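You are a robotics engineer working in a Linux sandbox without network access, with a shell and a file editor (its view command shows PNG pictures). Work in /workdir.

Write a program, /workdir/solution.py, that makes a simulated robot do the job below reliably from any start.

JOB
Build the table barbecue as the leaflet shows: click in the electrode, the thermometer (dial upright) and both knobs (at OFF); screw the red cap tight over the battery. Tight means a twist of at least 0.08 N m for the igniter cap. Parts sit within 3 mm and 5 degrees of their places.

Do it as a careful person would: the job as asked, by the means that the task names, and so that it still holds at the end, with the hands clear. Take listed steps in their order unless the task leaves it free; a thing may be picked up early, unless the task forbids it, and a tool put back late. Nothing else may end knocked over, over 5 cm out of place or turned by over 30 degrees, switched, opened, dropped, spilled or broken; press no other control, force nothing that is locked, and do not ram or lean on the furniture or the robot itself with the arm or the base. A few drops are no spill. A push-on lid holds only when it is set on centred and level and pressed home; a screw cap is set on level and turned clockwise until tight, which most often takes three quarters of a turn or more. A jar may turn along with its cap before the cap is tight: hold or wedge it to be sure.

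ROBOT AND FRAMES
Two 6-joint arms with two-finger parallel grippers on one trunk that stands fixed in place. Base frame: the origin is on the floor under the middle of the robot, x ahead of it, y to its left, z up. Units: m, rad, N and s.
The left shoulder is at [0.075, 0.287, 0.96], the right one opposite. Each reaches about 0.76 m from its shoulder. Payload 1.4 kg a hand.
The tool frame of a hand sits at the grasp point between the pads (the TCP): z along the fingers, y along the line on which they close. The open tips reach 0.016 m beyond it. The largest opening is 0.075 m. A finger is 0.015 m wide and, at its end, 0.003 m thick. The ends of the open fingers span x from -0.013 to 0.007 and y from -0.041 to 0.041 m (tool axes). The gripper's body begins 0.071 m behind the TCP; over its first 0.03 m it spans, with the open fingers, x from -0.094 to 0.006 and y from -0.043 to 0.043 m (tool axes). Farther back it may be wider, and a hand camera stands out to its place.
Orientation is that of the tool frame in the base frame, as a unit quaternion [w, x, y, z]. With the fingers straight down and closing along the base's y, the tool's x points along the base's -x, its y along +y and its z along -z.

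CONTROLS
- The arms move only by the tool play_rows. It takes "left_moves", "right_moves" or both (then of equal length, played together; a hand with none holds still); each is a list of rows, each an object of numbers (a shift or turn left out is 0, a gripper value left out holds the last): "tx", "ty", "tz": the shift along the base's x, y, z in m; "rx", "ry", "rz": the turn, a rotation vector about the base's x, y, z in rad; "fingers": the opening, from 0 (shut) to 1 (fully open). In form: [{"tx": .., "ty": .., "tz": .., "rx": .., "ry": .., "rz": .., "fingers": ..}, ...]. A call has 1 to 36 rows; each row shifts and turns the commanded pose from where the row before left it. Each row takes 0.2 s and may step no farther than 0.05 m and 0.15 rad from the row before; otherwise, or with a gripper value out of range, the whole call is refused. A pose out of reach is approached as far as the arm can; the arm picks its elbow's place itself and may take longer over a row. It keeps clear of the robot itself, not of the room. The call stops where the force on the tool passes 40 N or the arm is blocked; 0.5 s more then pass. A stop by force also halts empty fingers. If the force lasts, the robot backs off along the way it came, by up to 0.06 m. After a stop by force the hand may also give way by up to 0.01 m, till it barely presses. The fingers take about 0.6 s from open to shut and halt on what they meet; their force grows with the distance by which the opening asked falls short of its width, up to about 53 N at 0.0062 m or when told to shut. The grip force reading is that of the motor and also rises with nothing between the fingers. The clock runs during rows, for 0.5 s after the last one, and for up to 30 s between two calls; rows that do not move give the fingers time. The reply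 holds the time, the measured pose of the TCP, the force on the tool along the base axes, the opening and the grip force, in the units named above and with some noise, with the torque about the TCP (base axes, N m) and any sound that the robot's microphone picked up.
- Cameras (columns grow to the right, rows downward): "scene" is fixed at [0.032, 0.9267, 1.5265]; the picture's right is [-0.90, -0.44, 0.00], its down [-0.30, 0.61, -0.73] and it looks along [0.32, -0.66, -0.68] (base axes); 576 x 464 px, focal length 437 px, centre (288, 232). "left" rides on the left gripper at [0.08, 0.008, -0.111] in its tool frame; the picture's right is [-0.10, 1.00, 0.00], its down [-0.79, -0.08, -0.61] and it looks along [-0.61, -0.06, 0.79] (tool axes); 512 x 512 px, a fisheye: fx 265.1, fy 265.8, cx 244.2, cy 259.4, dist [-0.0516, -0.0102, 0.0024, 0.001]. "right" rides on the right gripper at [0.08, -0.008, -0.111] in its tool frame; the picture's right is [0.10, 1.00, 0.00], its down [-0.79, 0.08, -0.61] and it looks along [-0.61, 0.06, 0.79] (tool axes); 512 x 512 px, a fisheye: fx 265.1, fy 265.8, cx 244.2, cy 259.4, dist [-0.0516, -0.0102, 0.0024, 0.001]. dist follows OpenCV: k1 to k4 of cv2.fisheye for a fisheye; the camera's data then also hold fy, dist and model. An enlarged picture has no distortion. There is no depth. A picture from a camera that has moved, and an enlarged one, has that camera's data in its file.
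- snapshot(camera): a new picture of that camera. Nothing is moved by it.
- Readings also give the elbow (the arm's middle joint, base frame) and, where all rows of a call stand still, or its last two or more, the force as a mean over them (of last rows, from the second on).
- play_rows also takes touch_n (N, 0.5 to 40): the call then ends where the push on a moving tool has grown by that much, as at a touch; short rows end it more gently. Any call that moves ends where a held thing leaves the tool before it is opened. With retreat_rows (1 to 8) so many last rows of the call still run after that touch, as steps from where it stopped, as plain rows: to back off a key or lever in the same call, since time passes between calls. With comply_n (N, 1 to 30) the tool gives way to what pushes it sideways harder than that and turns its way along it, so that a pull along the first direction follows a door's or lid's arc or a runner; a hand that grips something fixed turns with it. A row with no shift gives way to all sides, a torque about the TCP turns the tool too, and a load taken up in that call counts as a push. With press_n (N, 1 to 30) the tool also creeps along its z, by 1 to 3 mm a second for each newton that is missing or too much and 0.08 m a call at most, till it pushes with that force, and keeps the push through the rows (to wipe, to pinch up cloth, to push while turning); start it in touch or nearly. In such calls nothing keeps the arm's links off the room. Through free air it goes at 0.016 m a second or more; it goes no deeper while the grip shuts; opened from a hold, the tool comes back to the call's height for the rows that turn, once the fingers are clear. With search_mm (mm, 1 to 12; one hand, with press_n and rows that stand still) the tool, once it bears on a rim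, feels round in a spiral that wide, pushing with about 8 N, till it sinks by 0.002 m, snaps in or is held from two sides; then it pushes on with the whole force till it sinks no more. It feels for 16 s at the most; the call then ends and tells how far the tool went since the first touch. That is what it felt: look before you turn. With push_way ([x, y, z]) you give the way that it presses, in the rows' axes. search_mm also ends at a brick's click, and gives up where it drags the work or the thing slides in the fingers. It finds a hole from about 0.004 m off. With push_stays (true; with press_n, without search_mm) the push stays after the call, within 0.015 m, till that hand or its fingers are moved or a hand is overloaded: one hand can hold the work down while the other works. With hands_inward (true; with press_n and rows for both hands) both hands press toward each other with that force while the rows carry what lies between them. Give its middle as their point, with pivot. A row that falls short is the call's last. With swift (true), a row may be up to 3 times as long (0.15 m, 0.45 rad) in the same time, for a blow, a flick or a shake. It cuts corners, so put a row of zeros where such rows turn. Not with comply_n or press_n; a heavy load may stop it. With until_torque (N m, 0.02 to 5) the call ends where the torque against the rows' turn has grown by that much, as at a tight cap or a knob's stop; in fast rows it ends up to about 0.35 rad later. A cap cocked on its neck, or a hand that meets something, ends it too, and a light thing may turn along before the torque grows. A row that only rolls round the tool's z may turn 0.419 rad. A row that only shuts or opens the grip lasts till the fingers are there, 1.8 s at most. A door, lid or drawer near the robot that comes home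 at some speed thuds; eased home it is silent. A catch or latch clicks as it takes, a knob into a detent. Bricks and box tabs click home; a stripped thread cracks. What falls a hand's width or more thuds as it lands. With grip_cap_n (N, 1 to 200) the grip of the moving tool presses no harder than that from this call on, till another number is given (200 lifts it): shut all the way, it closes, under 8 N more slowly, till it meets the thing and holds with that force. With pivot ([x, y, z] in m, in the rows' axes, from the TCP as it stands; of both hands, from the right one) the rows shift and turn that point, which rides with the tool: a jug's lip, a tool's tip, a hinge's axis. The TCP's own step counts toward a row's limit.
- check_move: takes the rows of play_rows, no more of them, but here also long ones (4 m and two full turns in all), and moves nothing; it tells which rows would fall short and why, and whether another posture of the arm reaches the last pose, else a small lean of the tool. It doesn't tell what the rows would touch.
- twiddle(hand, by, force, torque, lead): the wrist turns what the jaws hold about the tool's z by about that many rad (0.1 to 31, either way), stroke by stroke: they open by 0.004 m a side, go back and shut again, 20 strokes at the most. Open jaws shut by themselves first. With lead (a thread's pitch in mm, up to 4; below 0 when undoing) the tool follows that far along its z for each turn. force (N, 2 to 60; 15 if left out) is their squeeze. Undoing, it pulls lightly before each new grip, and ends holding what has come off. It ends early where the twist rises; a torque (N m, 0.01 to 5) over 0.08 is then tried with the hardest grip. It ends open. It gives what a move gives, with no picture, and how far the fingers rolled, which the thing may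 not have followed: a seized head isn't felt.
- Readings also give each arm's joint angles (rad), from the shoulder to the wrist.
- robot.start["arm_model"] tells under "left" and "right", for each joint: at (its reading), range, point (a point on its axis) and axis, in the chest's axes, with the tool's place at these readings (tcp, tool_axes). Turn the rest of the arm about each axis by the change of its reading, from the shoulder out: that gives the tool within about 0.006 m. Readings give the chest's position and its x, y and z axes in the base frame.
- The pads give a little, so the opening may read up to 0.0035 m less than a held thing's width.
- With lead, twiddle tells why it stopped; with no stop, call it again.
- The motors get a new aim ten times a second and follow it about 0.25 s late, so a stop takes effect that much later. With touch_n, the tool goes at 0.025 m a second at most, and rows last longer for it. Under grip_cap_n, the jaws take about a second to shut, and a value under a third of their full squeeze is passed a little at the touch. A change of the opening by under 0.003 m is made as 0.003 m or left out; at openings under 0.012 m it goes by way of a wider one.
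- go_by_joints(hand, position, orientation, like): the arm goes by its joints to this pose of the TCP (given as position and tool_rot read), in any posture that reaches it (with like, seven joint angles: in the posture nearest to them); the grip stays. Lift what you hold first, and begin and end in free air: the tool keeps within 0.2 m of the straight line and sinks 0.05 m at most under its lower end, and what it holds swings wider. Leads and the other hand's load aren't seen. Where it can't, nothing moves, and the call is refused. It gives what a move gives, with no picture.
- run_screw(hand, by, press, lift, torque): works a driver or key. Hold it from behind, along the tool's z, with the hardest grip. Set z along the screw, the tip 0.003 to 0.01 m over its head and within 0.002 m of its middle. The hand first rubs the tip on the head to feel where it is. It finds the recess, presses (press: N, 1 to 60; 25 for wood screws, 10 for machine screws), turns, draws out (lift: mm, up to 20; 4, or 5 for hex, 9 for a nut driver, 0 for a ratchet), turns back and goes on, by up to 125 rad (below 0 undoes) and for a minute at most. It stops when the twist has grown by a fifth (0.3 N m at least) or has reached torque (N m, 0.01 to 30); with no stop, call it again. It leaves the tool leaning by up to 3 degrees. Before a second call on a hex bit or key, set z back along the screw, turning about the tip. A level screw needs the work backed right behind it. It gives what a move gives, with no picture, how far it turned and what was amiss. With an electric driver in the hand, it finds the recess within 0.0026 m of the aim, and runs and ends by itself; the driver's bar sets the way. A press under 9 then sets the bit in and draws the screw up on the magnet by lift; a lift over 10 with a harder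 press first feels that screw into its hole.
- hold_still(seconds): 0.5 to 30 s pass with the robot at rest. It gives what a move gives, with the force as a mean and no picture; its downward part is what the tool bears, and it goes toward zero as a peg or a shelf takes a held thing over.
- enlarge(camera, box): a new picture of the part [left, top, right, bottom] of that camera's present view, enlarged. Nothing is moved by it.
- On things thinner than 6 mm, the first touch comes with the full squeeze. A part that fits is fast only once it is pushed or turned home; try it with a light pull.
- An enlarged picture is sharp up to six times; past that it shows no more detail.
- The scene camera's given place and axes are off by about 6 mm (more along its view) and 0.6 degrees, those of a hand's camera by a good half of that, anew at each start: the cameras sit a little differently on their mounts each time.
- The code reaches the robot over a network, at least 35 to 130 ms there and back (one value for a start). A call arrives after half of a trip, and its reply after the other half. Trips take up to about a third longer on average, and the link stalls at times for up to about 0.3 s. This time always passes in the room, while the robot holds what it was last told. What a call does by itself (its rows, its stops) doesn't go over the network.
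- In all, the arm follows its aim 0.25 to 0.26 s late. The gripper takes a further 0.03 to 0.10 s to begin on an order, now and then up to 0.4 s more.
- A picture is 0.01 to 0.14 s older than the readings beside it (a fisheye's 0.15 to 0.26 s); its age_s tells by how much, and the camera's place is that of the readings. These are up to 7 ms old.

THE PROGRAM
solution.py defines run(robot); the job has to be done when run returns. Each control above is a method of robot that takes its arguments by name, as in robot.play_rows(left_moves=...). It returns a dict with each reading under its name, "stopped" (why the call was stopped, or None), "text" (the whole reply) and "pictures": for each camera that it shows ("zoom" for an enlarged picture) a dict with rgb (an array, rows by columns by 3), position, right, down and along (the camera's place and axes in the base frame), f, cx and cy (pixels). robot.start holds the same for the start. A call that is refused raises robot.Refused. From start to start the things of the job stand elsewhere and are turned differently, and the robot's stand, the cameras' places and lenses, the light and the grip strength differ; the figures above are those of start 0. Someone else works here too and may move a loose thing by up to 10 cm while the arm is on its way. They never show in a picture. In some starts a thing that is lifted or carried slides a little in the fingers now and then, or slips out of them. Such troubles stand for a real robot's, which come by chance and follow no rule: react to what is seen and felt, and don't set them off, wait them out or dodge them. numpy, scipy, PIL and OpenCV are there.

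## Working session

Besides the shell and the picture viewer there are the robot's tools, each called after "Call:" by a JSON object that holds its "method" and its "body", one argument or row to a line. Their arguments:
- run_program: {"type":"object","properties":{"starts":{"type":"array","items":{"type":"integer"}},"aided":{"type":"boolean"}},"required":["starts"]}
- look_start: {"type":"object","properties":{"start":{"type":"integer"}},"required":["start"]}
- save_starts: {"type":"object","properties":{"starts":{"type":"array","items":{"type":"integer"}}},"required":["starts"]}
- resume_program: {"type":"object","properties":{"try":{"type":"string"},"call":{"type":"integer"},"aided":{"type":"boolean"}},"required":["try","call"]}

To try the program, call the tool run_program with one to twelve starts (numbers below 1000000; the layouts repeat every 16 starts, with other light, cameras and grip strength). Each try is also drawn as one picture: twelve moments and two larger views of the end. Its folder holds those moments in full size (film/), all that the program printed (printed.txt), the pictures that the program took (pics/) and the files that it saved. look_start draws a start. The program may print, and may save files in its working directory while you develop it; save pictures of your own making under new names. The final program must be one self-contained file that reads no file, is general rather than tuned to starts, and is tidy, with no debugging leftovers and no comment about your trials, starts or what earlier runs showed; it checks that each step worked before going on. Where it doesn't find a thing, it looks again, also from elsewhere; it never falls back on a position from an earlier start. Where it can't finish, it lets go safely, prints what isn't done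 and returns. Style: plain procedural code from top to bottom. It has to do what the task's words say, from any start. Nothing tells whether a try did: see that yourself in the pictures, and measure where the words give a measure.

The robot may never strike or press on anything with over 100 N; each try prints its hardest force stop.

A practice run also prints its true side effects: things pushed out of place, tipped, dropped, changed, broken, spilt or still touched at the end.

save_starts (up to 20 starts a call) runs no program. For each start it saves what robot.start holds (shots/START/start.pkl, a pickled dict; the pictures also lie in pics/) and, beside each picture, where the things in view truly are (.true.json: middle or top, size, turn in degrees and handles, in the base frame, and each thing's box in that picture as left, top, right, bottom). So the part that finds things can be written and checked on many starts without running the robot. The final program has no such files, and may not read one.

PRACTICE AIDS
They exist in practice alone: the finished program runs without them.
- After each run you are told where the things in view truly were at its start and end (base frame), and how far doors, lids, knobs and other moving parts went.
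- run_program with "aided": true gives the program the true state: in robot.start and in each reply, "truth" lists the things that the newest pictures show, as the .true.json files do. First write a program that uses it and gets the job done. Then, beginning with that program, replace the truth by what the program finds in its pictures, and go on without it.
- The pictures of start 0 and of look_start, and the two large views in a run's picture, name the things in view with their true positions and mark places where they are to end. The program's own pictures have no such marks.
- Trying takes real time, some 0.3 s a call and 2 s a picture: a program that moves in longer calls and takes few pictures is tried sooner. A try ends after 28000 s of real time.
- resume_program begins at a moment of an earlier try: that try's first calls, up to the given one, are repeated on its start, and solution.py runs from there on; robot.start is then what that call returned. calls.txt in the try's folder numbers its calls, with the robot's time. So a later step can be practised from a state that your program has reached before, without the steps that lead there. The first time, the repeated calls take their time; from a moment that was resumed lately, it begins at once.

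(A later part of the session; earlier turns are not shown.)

View /workdir/runs/065_start138/film.png

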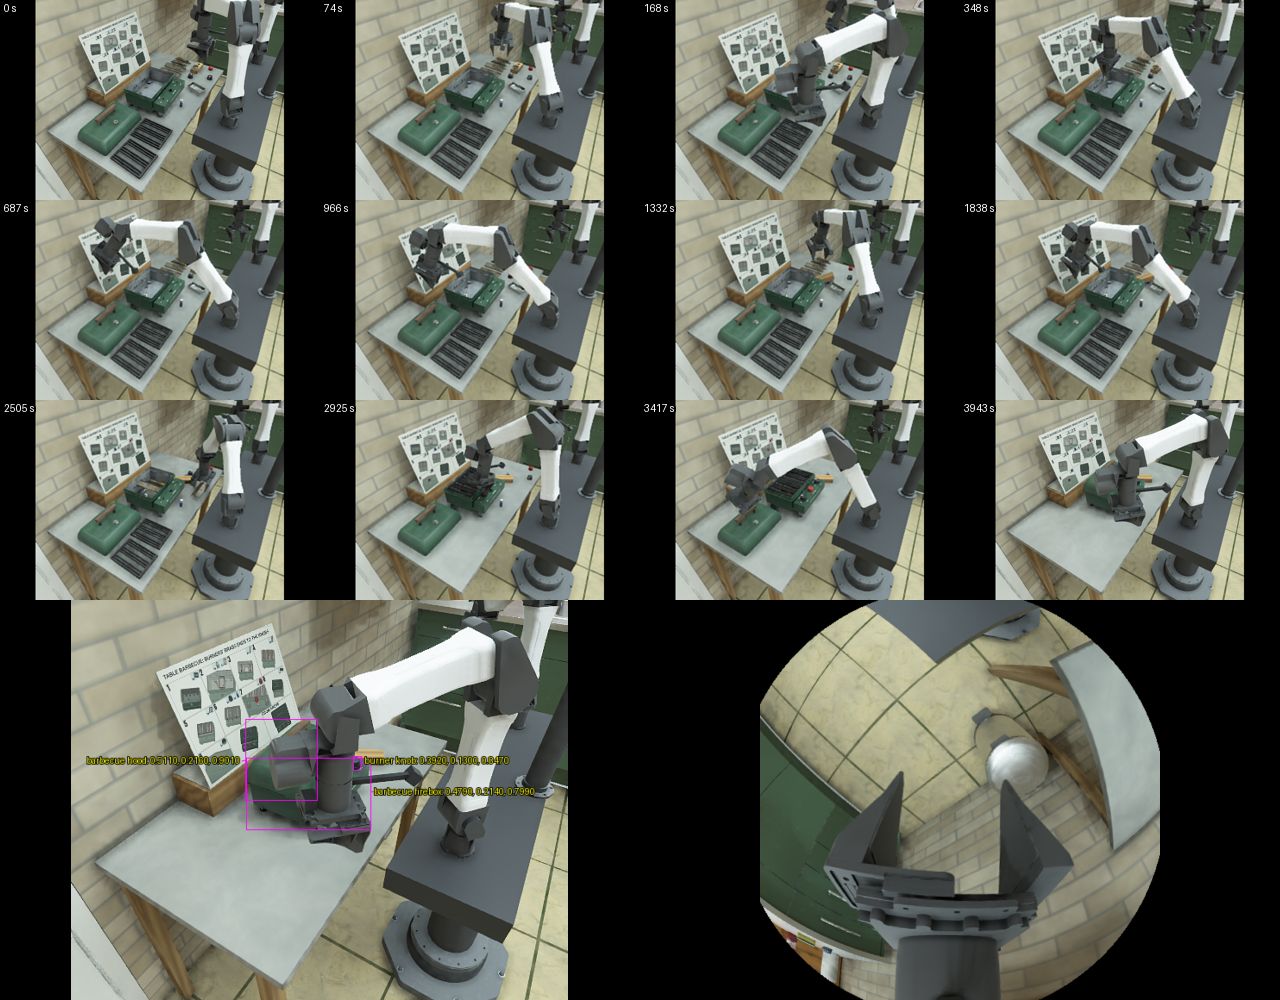

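```bash
cd /workdir && grep "FOUND" runs/065_start138/log.txt; grep "cand cup\|cand rack\|LOSE\|PRINT\|SEARCH\|FIND_F\|TAKE\|stand now\|fallen " runs/065_start138/log.txt | head -120 | cut -c1-140
```

```text
 131   256 FOUND firebox 0/1; hood 3/0; tent 1 4/1; tent 2 4/0; tent 3 2/1; rack 684/175; burner 1 5/0; burner 2 7/0; cup 343/17; knob 1 5/0; thermometer 7/2; battery 4/0; electrode 2/0; grate 1 4/0; grate 2 2/1; stand [ 92.  -42.2] MISSING ['knob 2', 'cap']
  13    20 cand rack 10 W m 0.00 s 0.49 c 0.49 b -0.48 v 0.70 err nan nan
  13    20 cand rack 10 W m 0.58 s 0.41 c 0.43 b 0.00 v 0.82 err nan nan
  14    20 cand rack 14 Z m 0.48 s 0.37 c 0.40 b -0.15 v 0.89 err nan nan
  14    20 cand rack 10 W m 0.65 s 0.48 c 0.57 b -0.19 v 0.84 err nan nan
  15    20 cand rack 15 Z m 0.62 s 0.36 c 0.65 b 0.00 v 0.86 err nan nan
  17    20 cand cup 10 W m 0.49 s 0.56 c 0.21 b -0.48 v 0.99 err 429 73
  18    20 cand cup 18 Z m 0.37 s 0.46 c 0.14 b -0.50 v 1.00 err 399 73
  18    20 cand cup 10 W m 0.68 s 0.59 c 0.37 b -0.20 v 0.80 err 551 73
  19    20 cand cup 19 Z m 0.00 s 0.34 c 0.39 b -0.11 v 0.79 err 553 73
  19    20 cand cup 10 W m 0.44 s 0.53 c 0.17 b -0.52 v 0.80 err 674 16
  23    20 stand now [ 91.  -41.2] missing 10
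  28    45 cand rack 25 W m 0.45 s 0.36 c 0.61 b -0.51 v 1.00 err nan nan
  28    45 cand rack 25 W m 0.45 s 0.32 c 0.59 b -0.34 v 0.95 err nan nan
  28    45 cand rack 25 W m 0.47 s 0.33 c 0.62 b -0.33 v 0.99 err nan nan
  28    45 cand cup 25 W m 0.55 s 0.71 c -0.22 b -0.25 v 0.84 err 192 75
  29    45 cand cup 29 Z m 0.34 s 0.54 c -0.30 b -0.27 v 0.81 err 203 73
  29    45 cand cup 25 W m 0.47 s 0.48 c 0.32 b -0.48 v 1.00 err 471 14
  29    45 cand cup 25 W m 0.46 s 0.44 c 0.34 b -0.40 v 1.00 err 508 15
  33    45 stand now [ 90.9 -41.2] missing 10
  37    67 cand rack 35 W m 0.59 s 0.43 c 0.48 b -0.11 v 1.00 err nan nan
  38    67 cand rack 38 Z m 0.45 s 0.30 c 0.48 b -0.12 v 1.00 err nan nan
  38    67 cand rack 35 W m 0.32 s 0.37 c 0.35 b -0.63 v 0.88 err nan nan
  38    67 cand rack 35 W m 0.21 s 0.31 c 0.34 b -0.79 v 0.82 err nan nan
  38    67 cand cup 35 W m 0.62 s 0.52 c 0.39 b -0.21 v 0.83 err 524 75
  39    67 cand cup 39 Z m 0.42 s 0.32 c 0.40 b -0.22 v 0.84 err 528 73
  39    67 cand cup 35 W m 0.52 s 0.47 c 0.39 b -0.34 v 0.98 err 511 17
  40    67 cand cup 40 Z m 0.38 s 0.33 c 0.39 b -0.34 v 0.96 err 502 16
  40    67 cand cup 35 W m 0.44 s 0.54 c 0.20 b -0.59 v 0.94 err 440 70
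  42    67 stand now [ 91.1 -41.4] missing 9
  46    83 cand rack 44 W m 0.00 s 0.62 c 0.42 b -0.08 v 0.61 err nan nan
  46    83 cand rack 44 W m 0.76 s 0.64 c 0.40 b -0.14 v 0.86 err nan nan
  47    83 cand rack 47 Z m 0.65 s 0.44 c 0.51 b 0.17 v 0.87 err nan nan
  47    83 cand cup 44 W m 0.22 s 0.57 c -0.29 b -0.75 v 1.00 err 428 17
  47    83 stand now [ 91.6 -41.9] missing 5
  49    96 cand cup 49 W m 0.53 s 0.49 c 0.38 b -0.38 v 1.00 err 716 74
  50    96 cand cup 50 Z m 0.35 s 0.30 c 0.37 b -0.35 v 1.00 err 718 73
  50    96 cand cup 49 W m 0.54 s 0.47 c 0.39 b -0.31 v 0.98 err 756 74
  51    96 cand cup 51 Z m 0.37 s 0.29 c 0.39 b -0.26 v 0.98 err 755 74
  51    96 cand cup 49 W m 0.61 s 0.58 c 0.39 b -0.41 v 0.96 err 793 39
  52    96 cand cup 52 Z m 0.40 s 0.31 c 0.39 b -0.20 v 0.80 err 785 73
  54    96 stand now [ 91.4 -41.7] missing 5
  63   121 cand cup 63 W m 0.51 s 0.50 c 0.39 b -0.49 v 1.00 err 580 7
  64   121 cand cup 64 Z m 0.31 s 0.28 c 0.40 b -0.43 v 1.00 err 555 18
  64   121 cand cup 63 W m 0.54 s 0.47 c 0.39 b -0.28 v 1.00 err 551 5
  65   121 cand cup 65 Z m 0.36 s 0.28 c 0.40 b -0.25 v 1.00 err 543 73
  65   121 cand cup 63 W m 0.34 s 0.49 c 0.16 b -0.69 v 0.88 err 690 74
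  67   121 stand now [ 91.5 -41.8] missing 5
  69   132 cand cup 69 W m 0.51 s 0.54 c 0.35 b -0.55 v 0.86 err 465 29
  70   132 cand cup 70 Z m 0.38 s 0.35 c 0.38 b -0.42 v 0.85 err 454 17
  70   132 cand cup 69 W m 0.58 s 0.49 c 0.33 b -0.14 v 1.00 err 557 72
  71   132 cand cup 71 Z m 0.36 s 0.28 c 0.36 b -0.23 v 1.00 err 570 74
  71   132 cand cup 69 W m 0.58 s 0.63 c -0.14 b 0.33 v 0.95 err 200 79
  72   132 cand cup 72 Z m 0.43 s 0.55 c -0.28 b 0.25 v 0.95 err 227 73
  73   132 stand now [ 91.4 -41.7] missing 5
  75   141 cand cup 75 W m 0.53 s 0.49 c 0.37 b -0.37 v 1.00 err 547 74
  76   141 cand cup 76 Z m 0.34 s 0.28 c 0.40 b -0.33 v 1.00 err 555 73
  76   141 cand cup 75 W m 0.47 s 0.44 c 0.38 b -0.42 v 0.92 err 550 25
  76   141 cand cup 75 W m 0.40 s 0.63 c 0.15 b -0.97 v 1.00 err 390 17
  76   141 stand now [ 91.3 -41.6] missing 5
  78   150 stand now [ 91.5 -41.8] missing 5
  80   154 cand cup 80 W m 0.66 s 0.56 c 0.39 b -0.19 v 0.91 err 725 73
  81   154 cand cup 81 Z m 0.43 s 0.31 c 0.39 b -0.09 v 0.91 err 724 73
  81   154 cand cup 80 W m 0.64 s 0.56 c 0.37 b -0.21 v 0.90 err 720 74
  82   154 cand cup 82 Z m 0.42 s 0.30 c 0.37 b -0.10 v 0.90 err 731 74
  82   154 cand cup 80 W m 0.50 s 0.49 c 0.39 b -0.49 v 1.00 err 775 15
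  83   154 cand cup 83 Z m 0.34 s 0.28 c 0.39 b -0.33 v 0.99 err 817 74
  85   154 stand now [ 91.4 -41.7] missing 5
  92   173 cand cup 92 W m 0.34 s 0.50 c 0.19 b -0.77 v 1.00 err 524 15
  92   173 cand cup 92 W m 0.34 s 0.40 c 0.26 b -0.55 v 1.00 err 590 74
  92   173 cand cup 92 W m 0.40 s 0.37 c 0.32 b -0.32 v 1.00 err 538 76
  92   173 stand now [ 91.  -41.3] missing 5
  95   187 cand cup 95 W m 0.51 s 0.52 c 0.36 b -0.51 v 0.87 err 458 27
  96   187 cand cup 96 Z m 0.44 s 0.48 c 0.31 b -0.55 v 0.89 err 457 27
  96   187 cand cup 95 W m 0.48 s 0.45 c 0.35 b -0.36 v 1.00 err 633 31
  97   187 cand cup 97 Z m 0.31 s 0.25 c 0.35 b -0.27 v 1.00 err 632 30
  97   187 cand cup 95 W m 0.48 s 0.58 c -0.19 b -0.08 v 0.83 err 194 73
  98   187 cand cup 98 Z m 0.27 s 0.40 c -0.24 b -0.12 v 0.82 err 189 73
  99   187 stand now [ 91.  -41.3] missing 5
 101   196 cand cup 101 W m 0.60 s 0.56 c 0.36 b -0.35 v 1.00 err 557 73
 102   196 cand cup 102 Z m 0.34 s 0.31 c 0.40 b -0.44 v 1.00 err 562 73
 102   196 cand cup 101 W m 0.59 s 0.65 c -0.16 b 0.38 v 0.99 err 216 73
 103   196 cand cup 103 Z m 0.31 s 0.41 c -0.26 b 0.33 v 0.99 err 224 73
 103   196 cand cup 101 W m 0.44 s 0.49 c 0.33 b -0.61 v 1.00 err 577 15
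 103   196 stand now [ 91.  -41.3] missing 5
 105   205 cand cup 105 W m 0.00 s 0.59 c -0.28 b 0.11 v 0.71 err 419 17
 105   205 cand cup 105 W m 0.00 s 0.46 c -0.29 b -0.08 v 0.70 err 427 17
 105   205 cand cup 105 W m 0.00 s 0.68 c -0.26 b -0.04 v 0.46 err 512 17
 108   205 stand now [ 91.  -41.3] missing 4
 110   212 cand cup 110 W m 0.55 s 0.47 c 0.38 b -0.25 v 1.00 err 800 75
 111   212 cand cup 111 Z m 0.39 s 0.30 c 0.38 b -0.21 v 1.00 err 805 74
 111   212 cand cup 110 W m 0.53 s 0.48 c 0.35 b -0.30 v 1.00 err 705 75
 112   212 cand cup 112 Z m 0.36 s 0.30 c 0.36 b -0.27 v 1.00 err 703 74
 112   212 cand cup 110 W m 0.49 s 0.43 c 0.38 b -0.32 v 1.00 err 755 73
 113   212 cand cup 113 Z m 0.33 s 0.26 c 0.39 b -0.28 v 1.00 err 752 74
 113   212 stand now [ 91.1 -41.3] missing 4
 116   228 cand cup 116 W m 0.45 s 0.42 c 0.35 b -0.37 v 1.00 err 551 1
 116   228 cand cup 116 W m 0.40 s 0.39 c 0.37 b -0.46 v 1.00 err 533 1
 116   228 cand cup 116 W m 0.24 s 0.33 c 0.33 b -0.73 v 1.00 err 582 1
 116   228 stand now [ 91.4 -41.7] missing 4
 118   235 cand cup 118 W m 0.65 s 0.60 c 0.35 b -0.33 v 0.84 err 540 75
 119   235 cand cup 119 Z m 0.34 s 0.26 c 0.38 b -0.27 v 0.84 err 542 73
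 119   235 cand cup 118 W m 0.49 s 0.51 c 0.31 b -0.50 v 1.00 err 556 12
 120   235 cand cup 120 Z m 0.21 s 0.18 c 0.40 b -0.45 v 1.00 err 555 15
 120   235 cand cup 118 W m 0.48 s 0.53 c 0.19 b -0.41 v 1.00 err 465 17
 121   235 cand cup 121 Z m 0.28 s 0.32 c 0.21 b -0.43 v 1.00 err 466 17
 121   235 stand now [ 91.6 -41.9] missing 4
 123   243 cand cup 123 W m 0.50 s 0.59 c 0.24 b -0.61 v 0.92 err 432 74
 124   243 cand cup 124 Z m 0.42 s 0.53 c 0.29 b -0.75 v 0.93 err 432 74
 124   243 cand cup 123 W m 0.52 s 0.48 c 0.31 b -0.29 v 1.00 err 560 8
 125   243 cand cup 125 Z m 0.29 s 0.19 c 0.39 b -0.21 v 1.00 err 553 74
 125   243 cand cup 123 W m 0.46 s 0.51 c 0.14 b -0.37 v 0.99 err 446 16
 125   243 stand now [ 91.6 -41.9] missing 4
 127   250 cand cup 127 W m 0.33 s 0.48 c 0.33 b -0.92 v 1.00 err 396 17
 127   250 cand cup 127 W m 0.74 s 0.68 c 0.29 b -0.21 v 1.00 err 346 17
 128   250 cand cup 128 Z m 0.59 s 0.54 c 0.33 b -0.25 v 1.00 err 347 17
 129   250 stand now [ 92.  -42.2] missing 2
 131   256 stand now [ 92.  -42.2] missing 2
 131   256 TAKE electrode left cost 2.0
 166   315 TAKE electrode left cost 0.0
 214   390 stand now [ 91.9 -42.2] missing 2
```

```bash
cd /workdir && cat src/i_find.py
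```

```text
# ---------------------------------------------------------------- finding things by their colours

# how each paint differs from the table in lightness, two tints and busyness: the mean, then the spread
LOOKS = {"table": (0, 0, 0, -4.2, 0.22, 0.025, 0.035, 0.8), "green": (-0.4, -0.38, 0, -3.7, 0.35, 0.12, 0.08, 1),
         "grey": (-0.35, -0.03, 0.1, -3.5, 0.35, 0.03, 0.04, 0.9), "steel": (0.05, 0.04, -0.05, -2.6, 0.38, 0.08, 0.16, 0.8),
         "brass": (-0.6, 0.45, -1.4, -2.6, 0.3, 0.15, 0.45, 0.8), "black": (-0.7, -0.03, 0.08, -2.3, 0.3, 0.08, 0.07, 0.8),
         "iron": (-0.55, 0, 0.03, -2.2, 0.3, 0.03, 0.035, 0.55), "shade": (-0.7, 0, 0.03, -2.2, 0.35, 0.03, 0.04, 0.6),
         "white": (0.25, 0.04, -0.04, -2.3, 0.2, 0.035, 0.06, 0.6),
         "red": (-0.4, 1.4, -0.75, -3, 0.35, 0.45, 0.3, 0.9), "blue": (-0.6, -0.3, 0.65, -2.2, 0.35, 0.22, 0.4, 0.6),
         "brown": (-0.55, 0.2, -0.38, -3.1, 0.25, 0.08, 0.13, 0.9), "wood": (-0.3, 0.34, -0.42, -3.4, 0.25, 0.08, 0.1, 0.8),
         "beech": (-0.25, 0.42, -0.8, -3.6, 0.35, 0.1, 0.18, 0.9), "hand": (-0.8, 0.03, 0, -4, 0.3, 0.04, 0.07, 0.7),
         "lime": (-0.3, -0.7, -0.25, -2.1, 0.35, 0.3, 0.2, 0.6), "paper": (0.2, 0.02, -0.05, -3, 0.3, 0.06, 0.08, 1),
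         "glare": (0.15, 0.1, -0.08, -3, 0.2, 0.04, 0.1, 0.9)}
STOCK = {"firebox": 1, "hood": 1, "grate": 2, "tent": 3, "rack": 1, "burner": 2, "cup": 1, "knob": 2, "cap": 1,
         "thermometer": 1, "battery": 1, "electrode": 1}
MERITS = {"stand": 0.42, "firebox": 0.7, "hood": 0.75, "rack": 0.6, "cup": 0.55, "knob": 0.8, "thermometer": 0.75}
VIEWS = [("left", -0.26, 0, 0), ("left", -0.24, -0.03, -0.9), ("left", -0.38, -0.12, -0.4), ("left", -0.38, 0.28, 0),
         ("left", -0.19, 0.3, 0), ("right", -0.26, -0.05, 0.3), ("right", -0.38, -0.22, 0), ("right", -0.19, -0.27, 0),
         ("right", -0.38, -0.4, 0), ("right", -0.14, -0.4, 0)]
# the tone in which the marks of a round thing stand out, and dots (mm) where it is higher (1) or lower (-1) than about them
MARKS = {"knob": (0, [(x, y, 23.7, 1 if abs(x) < 2 else -1) for x in (-3, -1, 1, 3) for y in range(4, 13)]),
         "thermometer": (1, [(*rot_z(-2.4) @ (r, 0, 36), 1) for r in range(4, 14)]
                         + [(*rot_z(a) @ (15, 0, 36), -1) for a in np.linspace(0.82, 1.46, 10)])}
LOST = {}
LOSSES = []
FALLEN = set()
CELL = 0.003
TABLE_MESH = solid([block(-218, -10, 278, 490, -20, 0, "table")])
IN_RACK = 0.006
OVERHEAD = ((0.01, 0.01, 1), (0.7, 0, 1), (-0.7, 0, 1), (0, 0.7, 1), (0, -0.7, 1))
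ON_TABLE = doubt(4, 1, 0.2, 3)
ASKEW = doubt(3, 3, 4, 4)
WANDERS = {"firebox": doubt(1.5, 0, 0, 0.7), "stand": doubt(1.5, 0, 0, 0.7), "thermometer": doubt(4, 2, 3, 3)}


def note_table_tone(lens, points):
    """Judges the tones of the bare table from these points of it, some of which may lie under things not yet found."""
    camera = lens["hand"] + " camera"
    pixels = project(lens, carry(inverse(where(camera)), points))
    pixels = pixels[sample(in_the_open(lens).astype(np.uint8), pixels[None])[0] * in_picture(lens, pixels) > 0]
    if len(pixels) > 150:
        found = sample(picture_tones(lens), pixels[None, ::1 + len(pixels) // 500])[0]
        odds = likelihoods(found[None] - found[:, None], ("table", "grey", "green"))
        plain = found[norm(found[:, 1:] - found[np.log(odds.sum(0) + 10).sum(1).argmax(), 1:]) < 0.04]
        NODES[camera]["tone"] = np.r_[np.percentile(plain[:, 0], 65), np.median(plain[:, 1:], 0)]


def likelihoods(marks, paints):
    looks = np.array([LOOKS[name] for name in paints], np.float32).reshape(-1, 2, 4)[..., :marks.shape[-1]]
    return np.array([(1 + np.square((marks - mean) / spread).sum(-1) / 6) ** -5 / spread.prod() for mean, spread in looks])


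def paint_odds(lens):
    """For each paint, how much each pixel speaks for it (up to 1) or against it (down to -1); browned steel may glare."""
    if "odds" not in lens:
        marks = picture_tones(lens) - NODES[lens["hand"] + " camera"]["tone"].astype(np.float32)
        if "box" not in lens:
            slope = np.hypot(*np.gradient(marks[..., 0]))
            marks = np.dstack([marks, np.log(cv2.GaussianBlur(slope, (0, 0), 1.5) + 0.004)])
        likely = likelihoods(marks, [*PAINTS, "glare"])
        odds = np.clip(np.log(likely / (likely[:-1].mean(0) + 0.3 * likely[0])) / 2 + 0.3, -1, 1)
        odds[PAINT_NUMBER["steel"]] *= 0.4
        odds[PAINT_NUMBER["brown"]] = np.maximum(odds[PAINT_NUMBER["brown"]], np.minimum(odds[-1], 0.4))
        lens["odds"] = odds[:-1]
    return lens["odds"]


def in_the_open(lens, *apart):
    """Marks the pixels that no known thing covers."""
    height, width = lens["rgb"].shape[:2]
    covered = np.zeros((height, width), np.uint8)
    for mesh, T in in_the_way(*apart):
        corners = carry(inverse(where(lens["hand"] + " camera")) @ T, mesh["points"])[mesh["faces"]]
        rims = np.concatenate([np.linspace(corners[:, k], corners[:, (k + 1) % 4], 5, False, axis=1) for k in range(4)], 1)
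        for rim in project(lens, rims[(corners[..., 2] > 0.005).all(1)]):
            cv2.fillPoly(covered, [np.clip(rim, -3000, 3000).astype(np.int32)], 1)
    pixels = np.stack(np.meshgrid(np.arange(width), np.arange(height)), -1)
    return in_picture(lens, pixels) & (cv2.dilate(covered, np.ones((7, 7), np.uint8)) == 0)


def unexplained(lens):
    """The distance of what is known to be in each pixel, the odds of each paint beyond those of the paint that is
    known to be there, and where the known things have no edge. Nothing is sought in front of the floor."""
    C, (height, width) = where(lens["hand"] + " camera"), lens["rgb"].shape[:2]
    directions = rays(lens, np.stack(np.meshgrid(np.arange(1, width, 2), np.arange(1, height, 2)), -1))
    bodies = [(mesh, inverse(C) @ T) for mesh, T in in_the_way() + [(TABLE_MESH, where("stand"))]]
    hits = [first_hits(rows.reshape(-1, 3), bodies)[:3] for rows in np.array_split(directions, 16)]
    depth, paint, normal = (np.concatenate(parts).reshape(*directions.shape[:2], -1) for parts in zip(*hits))
    marks = np.dstack([normal, paint, np.log(depth) * 10]).astype(np.float32)
    edges = (cv2.dilate(marks, np.ones((5, 5))) - cv2.erode(marks, np.ones((5, 5)))).max(2) > 0.8
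    depth, paint, plain = (v.repeat(2, 0).repeat(2, 1) for v in (depth[..., 0], paint[..., 0], ~edges))
    odds = paint_odds(lens)
    odds = np.maximum(odds - np.take_along_axis(odds, paint[None], 0).clip(0), -1)
    return depth.astype(np.float32), np.where(depth < 2, odds, odds.clip(max=0)), plain & (depth < 2)


def size_of(kind_name):
    return norm(np.ptp(KINDS[kind_name]["mesh"]["points"], axis=0))


def is_round(kind_name):
    return KINDS[kind_name]["turns"] == ROUND or kind_name == "knob"


@functools.cache
def poses_on_table(kind_name, fallen):
    """The thermometer may also stand on its stem, on the table or in the rack; what has fallen may lie any way up."""
    facts = KINDS[kind_name]
    if not fallen:
        return list(facts["rests"]) + [np.eye(4), shift(0, 0, IN_RACK)] * (kind_name == "thermometer")
    rolls = range(0 if is_round(kind_name) or facts["turns"] == 2 else -150, 181, 30)
    turns = [rot_x(pitch * DEG) @ rot_y(roll * DEG) for roll in rolls for pitch in (0, -25, 25, -50, 50)
             if not (is_round(kind_name) and pitch or kind_name in ("grate", "hood") and abs(roll) > 60)]
    spans = [facts["mesh"]["points"] @ R.T for R in turns]
    return [pose(R, -span.min(0) - np.ptp(span, axis=0) * (0.5, 0.5, 0)) for R, span in zip(turns, spans)]


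@functools.cache
def surface_dots(kind_name, fallen, rest, eyes):
    """Dots with their paints on what shows of a thing from these places; dots with their directions on its edges."""
    mesh, T = KINDS[kind_name]["mesh"], poses_on_table(kind_name, fallen)[rest]
    points = carry(T, mesh["points"])
    pick, dots, paints = np.random.default_rng(0), [], []
    for eye in np.array(eyes):
        directions = unit(pick.uniform(points.min(0), points.max(0), (600 // len(eyes), 3)) - eye)
        depth, paint, _, body = first_hits(directions, [(mesh, shift(*-eye) @ T)])
        dots.append((eye + directions * depth[:, None])[body == 0])
        paints.append(paint[body == 0])
    dots, paints = np.vstack(dots), np.concatenate(paints)
    count = int(np.clip(np.ptp(points, axis=0).max() * 1000, 40, 70 if fallen else 120))
    some = pick.permutation(len(dots))[:count]
    above = pose(rot_x(np.pi), eyes[0])
    edges = edge_points(dict(f=2000, cx=9000, cy=9000, rgb=np.empty((18000, 18000, 0))), mesh, inverse(above) @ T, [], 2)
    few = slice(0, None, 1 + len(edges["P"]) // count)
    return dots[some], paints[some], carry(above, edges["P"][few]), -np.arctan2(*edges["across"][few].T[::-1])


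def likely_poses(kind_name, lens, area, yaws, news=None):
    """For the three places among these level points that look most like a kind of thing, how much they do so and its
    likeliest poses there. What has fallen is sought among the known things, by the news in the picture."""
    facts, C, fallen = KINDS[kind_name], where(lens["hand"] + " camera"), news is not None
    size = size_of(kind_name)
    cell = max(CELL, size / (40 if fallen else 70))
    rim = 2 + int(norm(carry(np.array(poses_on_table(kind_name, fallen)), facts["mesh"]["points"])[..., :2]).max() / cell)
    xs, ys = (np.arange(area[:, k].min() - rim * cell, area[:, k].max() + (rim + 1) * cell, cell) for k in (0, 1))
    plane = np.stack(np.meshgrid(xs, ys, area[:1, 2], indexing="ij"), -1)[:, :, 0]
    if fallen:
        depth, odds, plain = news
    else:
        bare = in_the_open(lens, {"firebox": "stand", "hood": "stand", "thermometer": "rack"}.get(kind_name))
        if kind_name == "stand":
            bare &= cv2.blur(paint_odds(lens)[PAINT_NUMBER["green"]], (21, 21)) < 0.3
        depth, odds, plain = bare * np.float32(9), paint_odds(lens), np.ones_like(bare)
    slopes = slope_field(lens, 0.5 * cell * lens["f"] / norm(C[:3, 3] - area.mean(0)), plain[..., None])

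    @functools.cache
    def level_view(level):
        """Where a level of the space over the table is in the picture, whether it shows, and how its edges run."""
        X = carry(inverse(C), plane + 2 * cell * level * UP)
        pixels = project(lens, X)
        shows = in_picture(lens, pixels) & (sample(depth, pixels) > (norm(X) - 0.02 if fallen else 4.5))
        shows &= within_table(plane) > -0.02 if things("stand") else True
        x, y = map(unit, np.gradient(pixels, axis=(0, 1)))
        M = sample(slopes, pixels)[..., [[0, 1], [1, 2]]]
        xx, xy, yy = (np.einsum("...i,...ij,...j", a, M, b) for a, b in ((x, x), (x, y), (y, y)))
        return pixels, shows.astype(np.float32), (shows * (xx - yy + 2j * xy) / (xx + yy + 0.0004)).astype(np.complex64)

    @functools.cache
    def layer(level, paint):
        return sample(odds[paint], level_view(level)[0]) * level_view(level)[1]

    def mean_over(dots, yaw, values):
        cells = np.rint(dots @ rot_z(yaw).T / (cell, cell, 2 * cell)).astype(int) + (rim, rim, 0)
        return sum(values(n, k, np.s_[i:i + len(xs) - 2 * rim, j:j + len(ys) - 2 * rim])
                   for n, (i, j, k) in enumerate(cells.tolist())) / len(dots)

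    eyes = (tuple(C[:3, 3] - area.mean(0)),) if kind_name == "stand" else OVERHEAD
    poses, maps = [], []
    for rest, T in enumerate(poses_on_table(kind_name, fallen)):
        dots, paints, edges, across = surface_dots(kind_name, fallen, rest, eyes)
        repeats = (ROUND if is_round(kind_name) else facts["turns"]) if abs(T[2, 2]) > 0.99 else 1
        for yaw in yaws[:len(yaws) // repeats]:
            twice = np.exp(-2j * (across + yaw)).astype(np.complex64)
            colour = mean_over(dots, yaw, lambda n, k, part: layer(k, paints[n])[part])
            lines = mean_over(edges, yaw, lambda n, k, part: level_view(k)[2][part] * twice[n]).real
            shown = mean_over(dots[::4], yaw, lambda n, k, part: level_view(k)[1][part])
            poses.append(spin(yaw) @ T)
            maps.append((colour + lines) / (1 + np.maximum(shown, 0.5) * 3) * 2)
    maps, poses, plane, found = np.array(maps), np.array(poses), plane[rim:-rim, rim:-rim], []
    maps[:, cKDTree(area).query(plane)[0] > 0.015] = -1
    for _ in range(3):
        top = maps.max()
        near = norm(plane - plane[np.unravel_index(maps.argmax(), maps.shape)[1:]]) < max(0.025, size / 3)
        local, group = maps[:, near], []
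        while len(group) < 5 and local.max() > max(0.4 * top, 0.15):
            k, place = np.unravel_index(local.argmax(), local.shape)
            group.append(shift(*plane[near][place]) @ poses[k])
            local[(poses[:, :3, :3] * poses[k, :3, :3]).sum((1, 2)) > 1 + 2 * np.cos(0.6)] = -1
        found += [(top, group)] * bool(group)
        maps[:, near] = -1
    return found


def colour_match(name, lens, T):
    """How well a thing at this pose suits the picture's colours, how bare the table is about it, and what share shows."""
    C, others = outlook(name, lens)
    back, mesh = inverse(C), kind_of(name)["mesh"]
    outline = project(lens, carry(back @ T, mesh["points"]))
    margin = 0.009 * lens["f"] / norm((back @ T)[:3, 3])
    pixels = np.stack(np.meshgrid(*np.linspace(outline.min(0) - margin, outline.max(0) + margin, 60).T), -1).reshape(-1, 2)
    directions = rays(lens, pixels)
    depth, paint, _, body = first_hits(directions, [(mesh, back @ T)])
    shows = in_picture(lens, pixels)
    shows &= first_hits(directions, [(m, back @ S) for m, S in others])[0] > depth - 2 * MM
    own = shows & (body == 0)
    if own.sum() < 20:
        return -1.0, -1.0, 0.0
    away = cKDTree(pixels[body == 0]).query(pixels)[0]
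    ring = shows & (away > 0.4 * margin) & (away < margin)
    column, row = pixels[shows].astype(int).T
    odds = np.zeros(len(pixels))
    odds[shows] = paint_odds(lens)[paint[shows], row, column]
    return (np.average(odds[own], weights=np.bincount(paint[own])[paint[own]] ** -0.6), odds[ring].sum() / (ring.sum() + 10),
            own.sum() / (body == 0).sum())


def shape_bonus(name, lens, result):
    """The thermometer mirrors what is about it, so its tones tell little. In an enlarged picture it counts instead that
    the edges run along its case and that its stem is there."""
    if name != "thermometer" or "box" not in lens or result["count"] < 10:
        return 0.0
    points = result["points"]
    x, y, z = carry(inverse(result["T"]) @ outlook(name, lens)[0], points["P"]).T
    stem, case = z < 0.0235, np.hypot(x, y) > 0.0175
    slopes = sample(slope_field(lens, 0.35 * MM * lens["f"] / norm(points["P"][0])), points["pixel"][None])[0]
    total = slopes[:, 0] + slopes[:, 2]
    across = np.einsum("ni,nij,nj->n", points["across"], slopes[:, [[0, 1], [1, 2]]], points["across"])
    along_case = ((2 * across - total) / (total + 2e-5))[case].sum() / (case.sum() + 1)
    return min(2 * (along_case - 0.65), 0.25) + 2 * min((points["match"][stem].sum() + 2) / (stem.sum() + 3) - 0.48, 0)


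def turn_to_marks(name, lens, T):
    """The turn about its axis that brings a round thing to where its marks are seen; None if they do not show."""
    tone, dots = MARKS[NODES[name]["kind"]]
    dots, signs = np.array(dots)[:, :3] * MM, np.array(dots)[:, 3]
    T = inverse(where(lens["hand"] + " camera")) @ T
    eye = carry(inverse(T), np.zeros(3)) - dots.mean(0)
    turns = np.array([spin(a) for a in np.arange(360) * DEG])
    blurred = cv2.GaussianBlur(picture_tones(lens)[..., tone], (0, 0), 0.4 * MM * lens["f"] / norm(eye))
    match = sample(blurred, project(lens, carry(T @ turns, dots))) @ signs / len(signs)
    REPORT_MARKS(name, lens, unit(eye)[2], match)
    return turns[match.argmax()] if unit(eye)[2] > 0.2 and match.max() - np.median(match) > 0.08 else None


def weigh_pose(name, kind_name, lens, guess, T):
    """Enters a thing on the table at a guessed pose, for the moment, and fits it to the picture from T; the merit tells how
    much it looks like it. Any white rim looks like the electrode, unless it has bare table all round."""
    camera = lens["hand"] + " camera"
    leaning = 3.0 if kind_name == "thermometer" else 0.05
    set_node(name, "table", inverse(where("table")) @ guess, doubt(40, 0.3 + leaning / 4, leaning, 30), kind=kind_name,
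             wander=WANDERS.get(kind_name, ON_TABLE), seat=None)
    slant = np.diag([0, 0, 1, 1, 1, 0]) @ lever(T[:3, 3] - where("table")[:3, 3]) @ spread_against("table", camera)
    spread = np.c_[slant, doubt(2 + 12 * size_of(kind_name), 0.5 + leaning / 4, leaning, 4), mesh_error(name, camera)]
    spread = root_of(spread @ spread.T)
    result = sight(name, lens, T, spread, 12 if norm(slant[3]) > DEG else 3, 0.62)
    turn = turn_to_marks(name, lens, result["T"]) if kind_name in MARKS and "box" in lens else None
    if turn is not None:
        T = result["T"] @ turn
        NODES[name]["T"] = NODES[name]["T"] @ turn
        result = sight(name, lens, T, 0.5 * spread + np.outer(np.r_[0, 0, 0, T[:3, 2]], np.r_[0, 0, 0, T[:3, 2]]) * 2 * DEG, 1)
    colour, bare, shown = colour_match(name, lens, result["T"])
    bare -= 0.6 * (name == "electrode" and "box" in lens)
    return dict(result, colour=colour, bare=bare, shown=shown, guess=guess, entered=NODES[name]["T"],
                merit=(result["score"] + 0.4 * colour + 0.3 * min(bare, 0) + shape_bonus(name, lens, result))
                * (shown > np.interp(size_of(kind_name), (0.15, 0.25), (0.8, 0.55))))


def forget(name):
    NODES[name].pop("kind", None)
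    NODES[name]["parent"] = "table"


def times_lost(name):
    return sum(thing == name for thing, _ in LOSSES)


def lose(name, fallen=False):
    """Gives up what was known of a thing, but for the place about which to look for it. What is lost again and again
    may lie any way up."""
    LOST[name] = middle_of(name) * (1, 1, 0) + (table_height() + 0.02) * UP
    LOSSES.append((name, LOST[name]))
    if fallen or times_lost(name) > 1 and name != "rack":
        FALLEN.add(name)
    forget(name)


def forget_overlaps(name):
    """A faint thing that seems to reach into one that has just been seen was a glint on it."""
    for faint in {"cup", "thermometer", "electrode"} & set(things()) - {name} if name != "rack" else ():
        dots = carry(where(faint), kind_of(faint)["shell"]["dots"])
        if NODES[faint]["parent"] == "table" and clearance(dots, [(kind_of(name)["shell"], where(name))]) < -4 * MM:
            forget(faint)


def find_one(name, kind_name, lens, places):
    """Enters a thing at the first of these places where it bears a closer look."""
    camera = lens["hand"] + " camera"
    for guesses in places:
        results = sorted((weigh_pose(name, kind_name, lens, T, T) for T in guesses), key=lambda result: -result["merit"])
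        best = results[0]
        REPORT(name, lens, best)
        if best["merit"] > 0.48 and kind_name not in ("stand", "firebox", "hood"):
            view = picture(lens["hand"], carry(best["T"], kind_of(name)["mesh"]["points"]))
            best = max((weigh_pose(name, kind_name, view, result["guess"], result["T"]) for result in results
                        if result["merit"] > best["merit"] - 0.3), key=lambda result: result["merit"])
            REPORT(name, view, best)
        if best["merit"] > MERITS.get(kind_name, 0.65) and best["score"] > np.interp(best["colour"], (0.3, 0.5), (0.48, 0.4)):
            NODES[name].update(T=best["entered"], glimpsed=norm(best["T"][:3, 3] - where(camera)[:3, 3]) > 0.42)
            take_fit(name, camera, best, mesh_error(name, camera))
            forget_overlaps(name)
            return True
        forget(name)
    return False


def find_in(lens, kind_name, area, yaws=np.arange(0, 360, 10) * DEG):
    """Enters the things of one kind that are missing and show in this picture."""
    for name in names_of(kind_name):
        if name not in things():
            places = [group for _, group in likely_poses(kind_name, lens, area, yaws)]
            if kind_name == "thermometer" and things("rack") and share_in_view("rack", lens) > 0.3:
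                places.insert(0, [where("rack") @ shift(0, y, IN_RACK) for y in (-0.03, 0.03)])
            if not find_one(name, kind_name, lens, places):
                return


def names_of(kind_name):
    count = STOCK.get(kind_name, 1)
    return [kind_name] if count == 1 else [f"{kind_name} {k + 1}" for k in range(count)]


def missing():
    return [name for kind_name in STOCK for name in names_of(kind_name) if name not in things()]


def table_points():
    grid = np.stack(np.meshgrid(*np.linspace(TABLETOP[0, :2], TABLETOP[-1, :2], 80).T, [0]), -1).reshape(-1, 3)
    return carry(where("stand"), grid)


def find_stand():
    """The leaflet's stand marks the table's place, and with it the wall's and the cupboard's."""
    ahead = np.stack(np.meshgrid(np.linspace(0.25, 1, 75), np.linspace(-0.3, 0.7, 50), [table_height()]), -1).reshape(-1, 3)
    for hand in HANDS[::-1]:
        travel(hand, PARKED[hand], False)
        lens = dict(RIG["robot"].snapshot(camera="scene")["pictures"]["scene"], hand="scene")
        set_node("scene camera", None, camera_pose(lens), doubt(7, 7, 0.6, 0.6))
        note_table_tone(lens, ahead[ahead[:, 0] < 0.6])
        if "tone" in NODES["scene camera"]:
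            find_in(lens, "stand", ahead[ahead[:, 0] > 0.45], np.arange(-15, 16, 5) * DEG)
        if things("stand"):
            return loosen("stand", doubt(12, 0, 0, 0.5))
    raise Trouble("the table is not to be seen")


def table_in_view(hand):
    points = table_points()
    return points[unit(points - where(hand + " camera")[:3, 3]) @ where(hand)[:3, :3] @ GAZE > 0.72]


def find_firebox_anew(lens):
    """What is known of the firebox is given up only if it is clearly seen elsewhere."""
    node, cov = dict(NODES["firebox"]), BELIEF["cov"].copy()
    forget("firebox")
    find_in(lens, "firebox", table_in_view(lens["hand"]))
    if not things("firebox"):
        NODES["firebox"], BELIEF["cov"] = node, cov


def check_places(lens, *apart):
    """A loose thing that should be in plain view but is not in its place is lost. A small one that was only glimpsed
    from afar gets a closer look."""
    hand = lens["hand"]
    for name in things(*STOCK) * calibrated(hand):
        offset = carry(inverse(where(hand + " camera")), middle_of(name))
        if NODES[name]["parent"] != "table" or name in apart or times_lost(name) > 2:
            continue
        if norm(offset) > 0.36 or unit(offset)[2] < 0.68 or share_in_view(name, lens) <= 0.6:
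            continue
        seen, glimpsed = observe(name, lens, tries=3), NODES[name].pop("glimpsed", False)
        if (seen is False or seen is None and glimpsed) and not look_closely(name, hand):
            lose(name)


def look_about(hand):
    """Takes a wide picture and checks what is known against it."""
    lens = picture(hand)
    if take_bearings(lens) is False and calibrated(hand):
        find_firebox_anew(lens)
    check_places(lens, "firebox")
    if calibrated(hand) and observe("stand", lens, least=0.55) and not RIG["surveyed"]:
        forget_overlaps("stand")
    return lens


def scan(hand):
    """Looks about and searches the middle of the picture for what is missing."""
    lens, camera = look_about(hand), hand + " camera"
    if not load_of(hand):
        find_own_fingers(hand, lens)
    note_table_tone(lens, table_points())
    for kind_name in STOCK:
        points = table_in_view(hand)
        if len(points) and "tone" in NODES[camera] and (kind_name == "firebox" or calibrated(hand)):
            find_in(lens, kind_name, points)


def scan_from(hand, point, turn):
    """Tells whether the hand got to a view of this point."""
    try:
        travel(hand, view_of(hand, point, turn))
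    except Trouble:
        return False
    scan(hand)
    return True


def survey(rounds, wanted):
    """Looks over the table from a set of places, turned anew in each round, till the things wanted are found."""
    for extra in rounds:
        for hand, x, y, turn in VIEWS:
            if extra and not set(missing()) & set(wanted):
                return
            scan_from(hand, carry(where("stand"), np.array([x - extra / 20, y, 0.03])), turn + extra)
```

```bash
cd /workdir && for r in runs/06[3-5]*; do echo $r $(grep -o "stand \[.*" $r/log.txt | head -1); done; head -30 runs/065_start138/log.txt | cut -c1-150; grep -n ROOM dev/truth.py | cut -c1-600; ls runs/065_start138/ov | head; ls runs/065_start138/pics | head
```

```text
runs/063_start119 stand [ 0. -10.2] MISSING []
runs/063_start122 stand [ -0.9 -10.5] MISSING []
runs/063_start124 stand [ -1.1 -11.1] MISSING []
runs/063_start125 stand [ -1.6 -13.8] MISSING []
runs/063_start126 stand [ 2.1 -11.6] MISSING []
runs/063_start127 stand [ 0.5 -10.7] MISSING []
runs/064_start128 stand [ 0.5 -8.8] MISSING []
runs/064_start129 stand [ 0.4 37.2] MISSING []
runs/064_start130 stand [-2.2 36.7] MISSING ['battery']
runs/064_start131 stand [-0.7 -9.1] MISSING []
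runs/064_start132 stand [ 2.5 -11.1] MISSING []
runs/064_start133 stand [ -1.6 -10.2] MISSING []
runs/065_start134 stand [-1.7 -8.2] MISSING []
runs/065_start135 stand [ -0.2 -11.1] MISSING []
runs/065_start136 stand [-0.3 36.6] MISSING []
runs/065_start137 stand [-0.3 -9.8] MISSING []
runs/065_start138 stand [ 92. -42.2] MISSING ['knob 2', 'cap']
runs/065_start139 stand [ -0.2 -61.3] MISSING []
   0     0 TRAVEL right [ 230. -490.  890.] tilt 0
   0     0  home_in 0 calls [-0. -0. -0.] -> [-0. -0. -0.] rot [0. 0. 0.]
   1     3  home_in 0 calls [ 1.1 -0.3 -0.3] -> [ 1.1 -0.3 -0.3] rot [0.  0.2 0.4]
   2     6  home_in 0 calls [ 0.   1.1 -0.3] -> [ 0.   1.1 -0.3] rot [ 0.1 -0.1 -0.1]
   3     8  home_in 0 calls [-1.  -1.6 -0.7] -> [-1.  -1.6 -0.7] rot [-0.2  0.1 -0.2]
   4    11  home_in 0 calls [0.3 1.7 0.1] -> [0.3 1.7 0.1] rot [ 0.1 -0.1  0.1]
   5    14  home_in 0 calls [1.3 0.5 1.2] -> [1.3 0.5 1.2] rot [-0.1 -0.2 -0.1]
   8    16 cand stand None W m 0.45 s 0.49 c 0.43 b -0.70 v 1.00 err nan nan
   8    16 TRAVEL left [515. 149. 955.] tilt 23
  10    20 cand firebox 10 W m 0.77 s 0.66 c 0.71 b -0.61 v 0.73 err 6 3
  10    20 cand hood 10 W m -0.00 s 0.18 c -0.96 b -0.31 v 0.21 err 660 180
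  10    20 cand hood 10 W m -0.00 s 0.00 c -1.00 b -1.00 v 0.00 err 448 88
  10    20 cand hood 10 W m -0.00 s 0.00 c -0.85 b -0.57 v 0.02 err 578 30
  10    20 cand tent 1 10 W m 1.13 s 0.76 c 0.92 b 0.49 v 1.00 err 8 1
  11    20 cand tent 1 11 Z m 1.20 s 0.83 c 0.94 b 0.70 v 1.00 err 5 1
  11    20 cand tent 2 10 W m 1.12 s 0.76 c 0.91 b 0.24 v 1.00 err 7 1
  12    20 cand tent 2 12 Z m 1.20 s 0.82 c 0.95 b 0.64 v 1.00 err 4 1
  12    20 cand tent 3 10 W m 0.48 s 0.23 c 0.85 b -0.30 v 1.00 err 251 56
  12    20 cand tent 3 10 W m 0.45 s 0.24 c 0.95 b -0.56 v 0.98 err 317 45
  12    20 cand tent 3 10 W m 0.55 s 0.26 c 0.92 b -0.24 v 0.91 err 298 88
  13    20 cand tent 3 13 Z m 0.43 s 0.20 c 0.83 b -0.33 v 0.99 err 334 27
  13    20 cand rack 10 W m 0.00 s 0.49 c 0.49 b -0.48 v 0.70 err nan nan
  13    20 cand rack 10 W m 0.58 s 0.41 c 0.43 b 0.00 v 0.82 err nan nan
  14    20 cand rack 14 Z m 0.48 s 0.37 c 0.40 b -0.15 v 0.89 err nan nan
  14    20 cand rack 10 W m 0.65 s 0.48 c 0.57 b -0.19 v 0.84 err nan nan
  15    20 cand rack 15 Z m 0.62 s 0.36 c 0.65 b 0.00 v 0.86 err nan nan
  15    20 cand burner 1 10 W m 0.92 s 0.64 c 0.77 b -0.08 v 1.00 err 8 1
  16    20 cand burner 1 16 Z m 0.99 s 0.71 c 0.71 b 0.56 v 1.00 err 5 1
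  16    20 cand burner 2 10 W m 0.37 s 0.32 c 0.19 b -0.08 v 0.94 err 258 86
  16    20 cand burner 2 10 W m 0.30 s 0.28 c 0.58 b -0.68 v 0.86 err 308 149
1:ROOM={0:(.716,.203),1:(.766,.253),2:(.766,.253),3:(.766,.203),4:(.766,.203),5:(.716,.103),6:(.616,.253),7:(.716,.203),8:(.766,.203),9:(.666,.203),10:(.716,.203),11:(.716,.253),12:(.666,.253),13:(.716,.153),14:(.716,.253),15:(.716,.203)}
22:        if k=='firebox': set_node('stand','table',shift(*ROOM[s%16],0)@shift(.0124,.0064,0),doubt(8,0,0,.5),kind='stand',wander=doubt(0,0,0,0))
0010.pkl
0010.png
0011.pkl
0011.png
0012.pkl
0012.png
0013.pkl
0013.png
0014.pkl
0014.png
000_left.json
000_left.png
000_right.json
000_right.png
000_scene.json
000_scene.png
011_scene.json
011_scene.png
013_left.json
013_left.png
```

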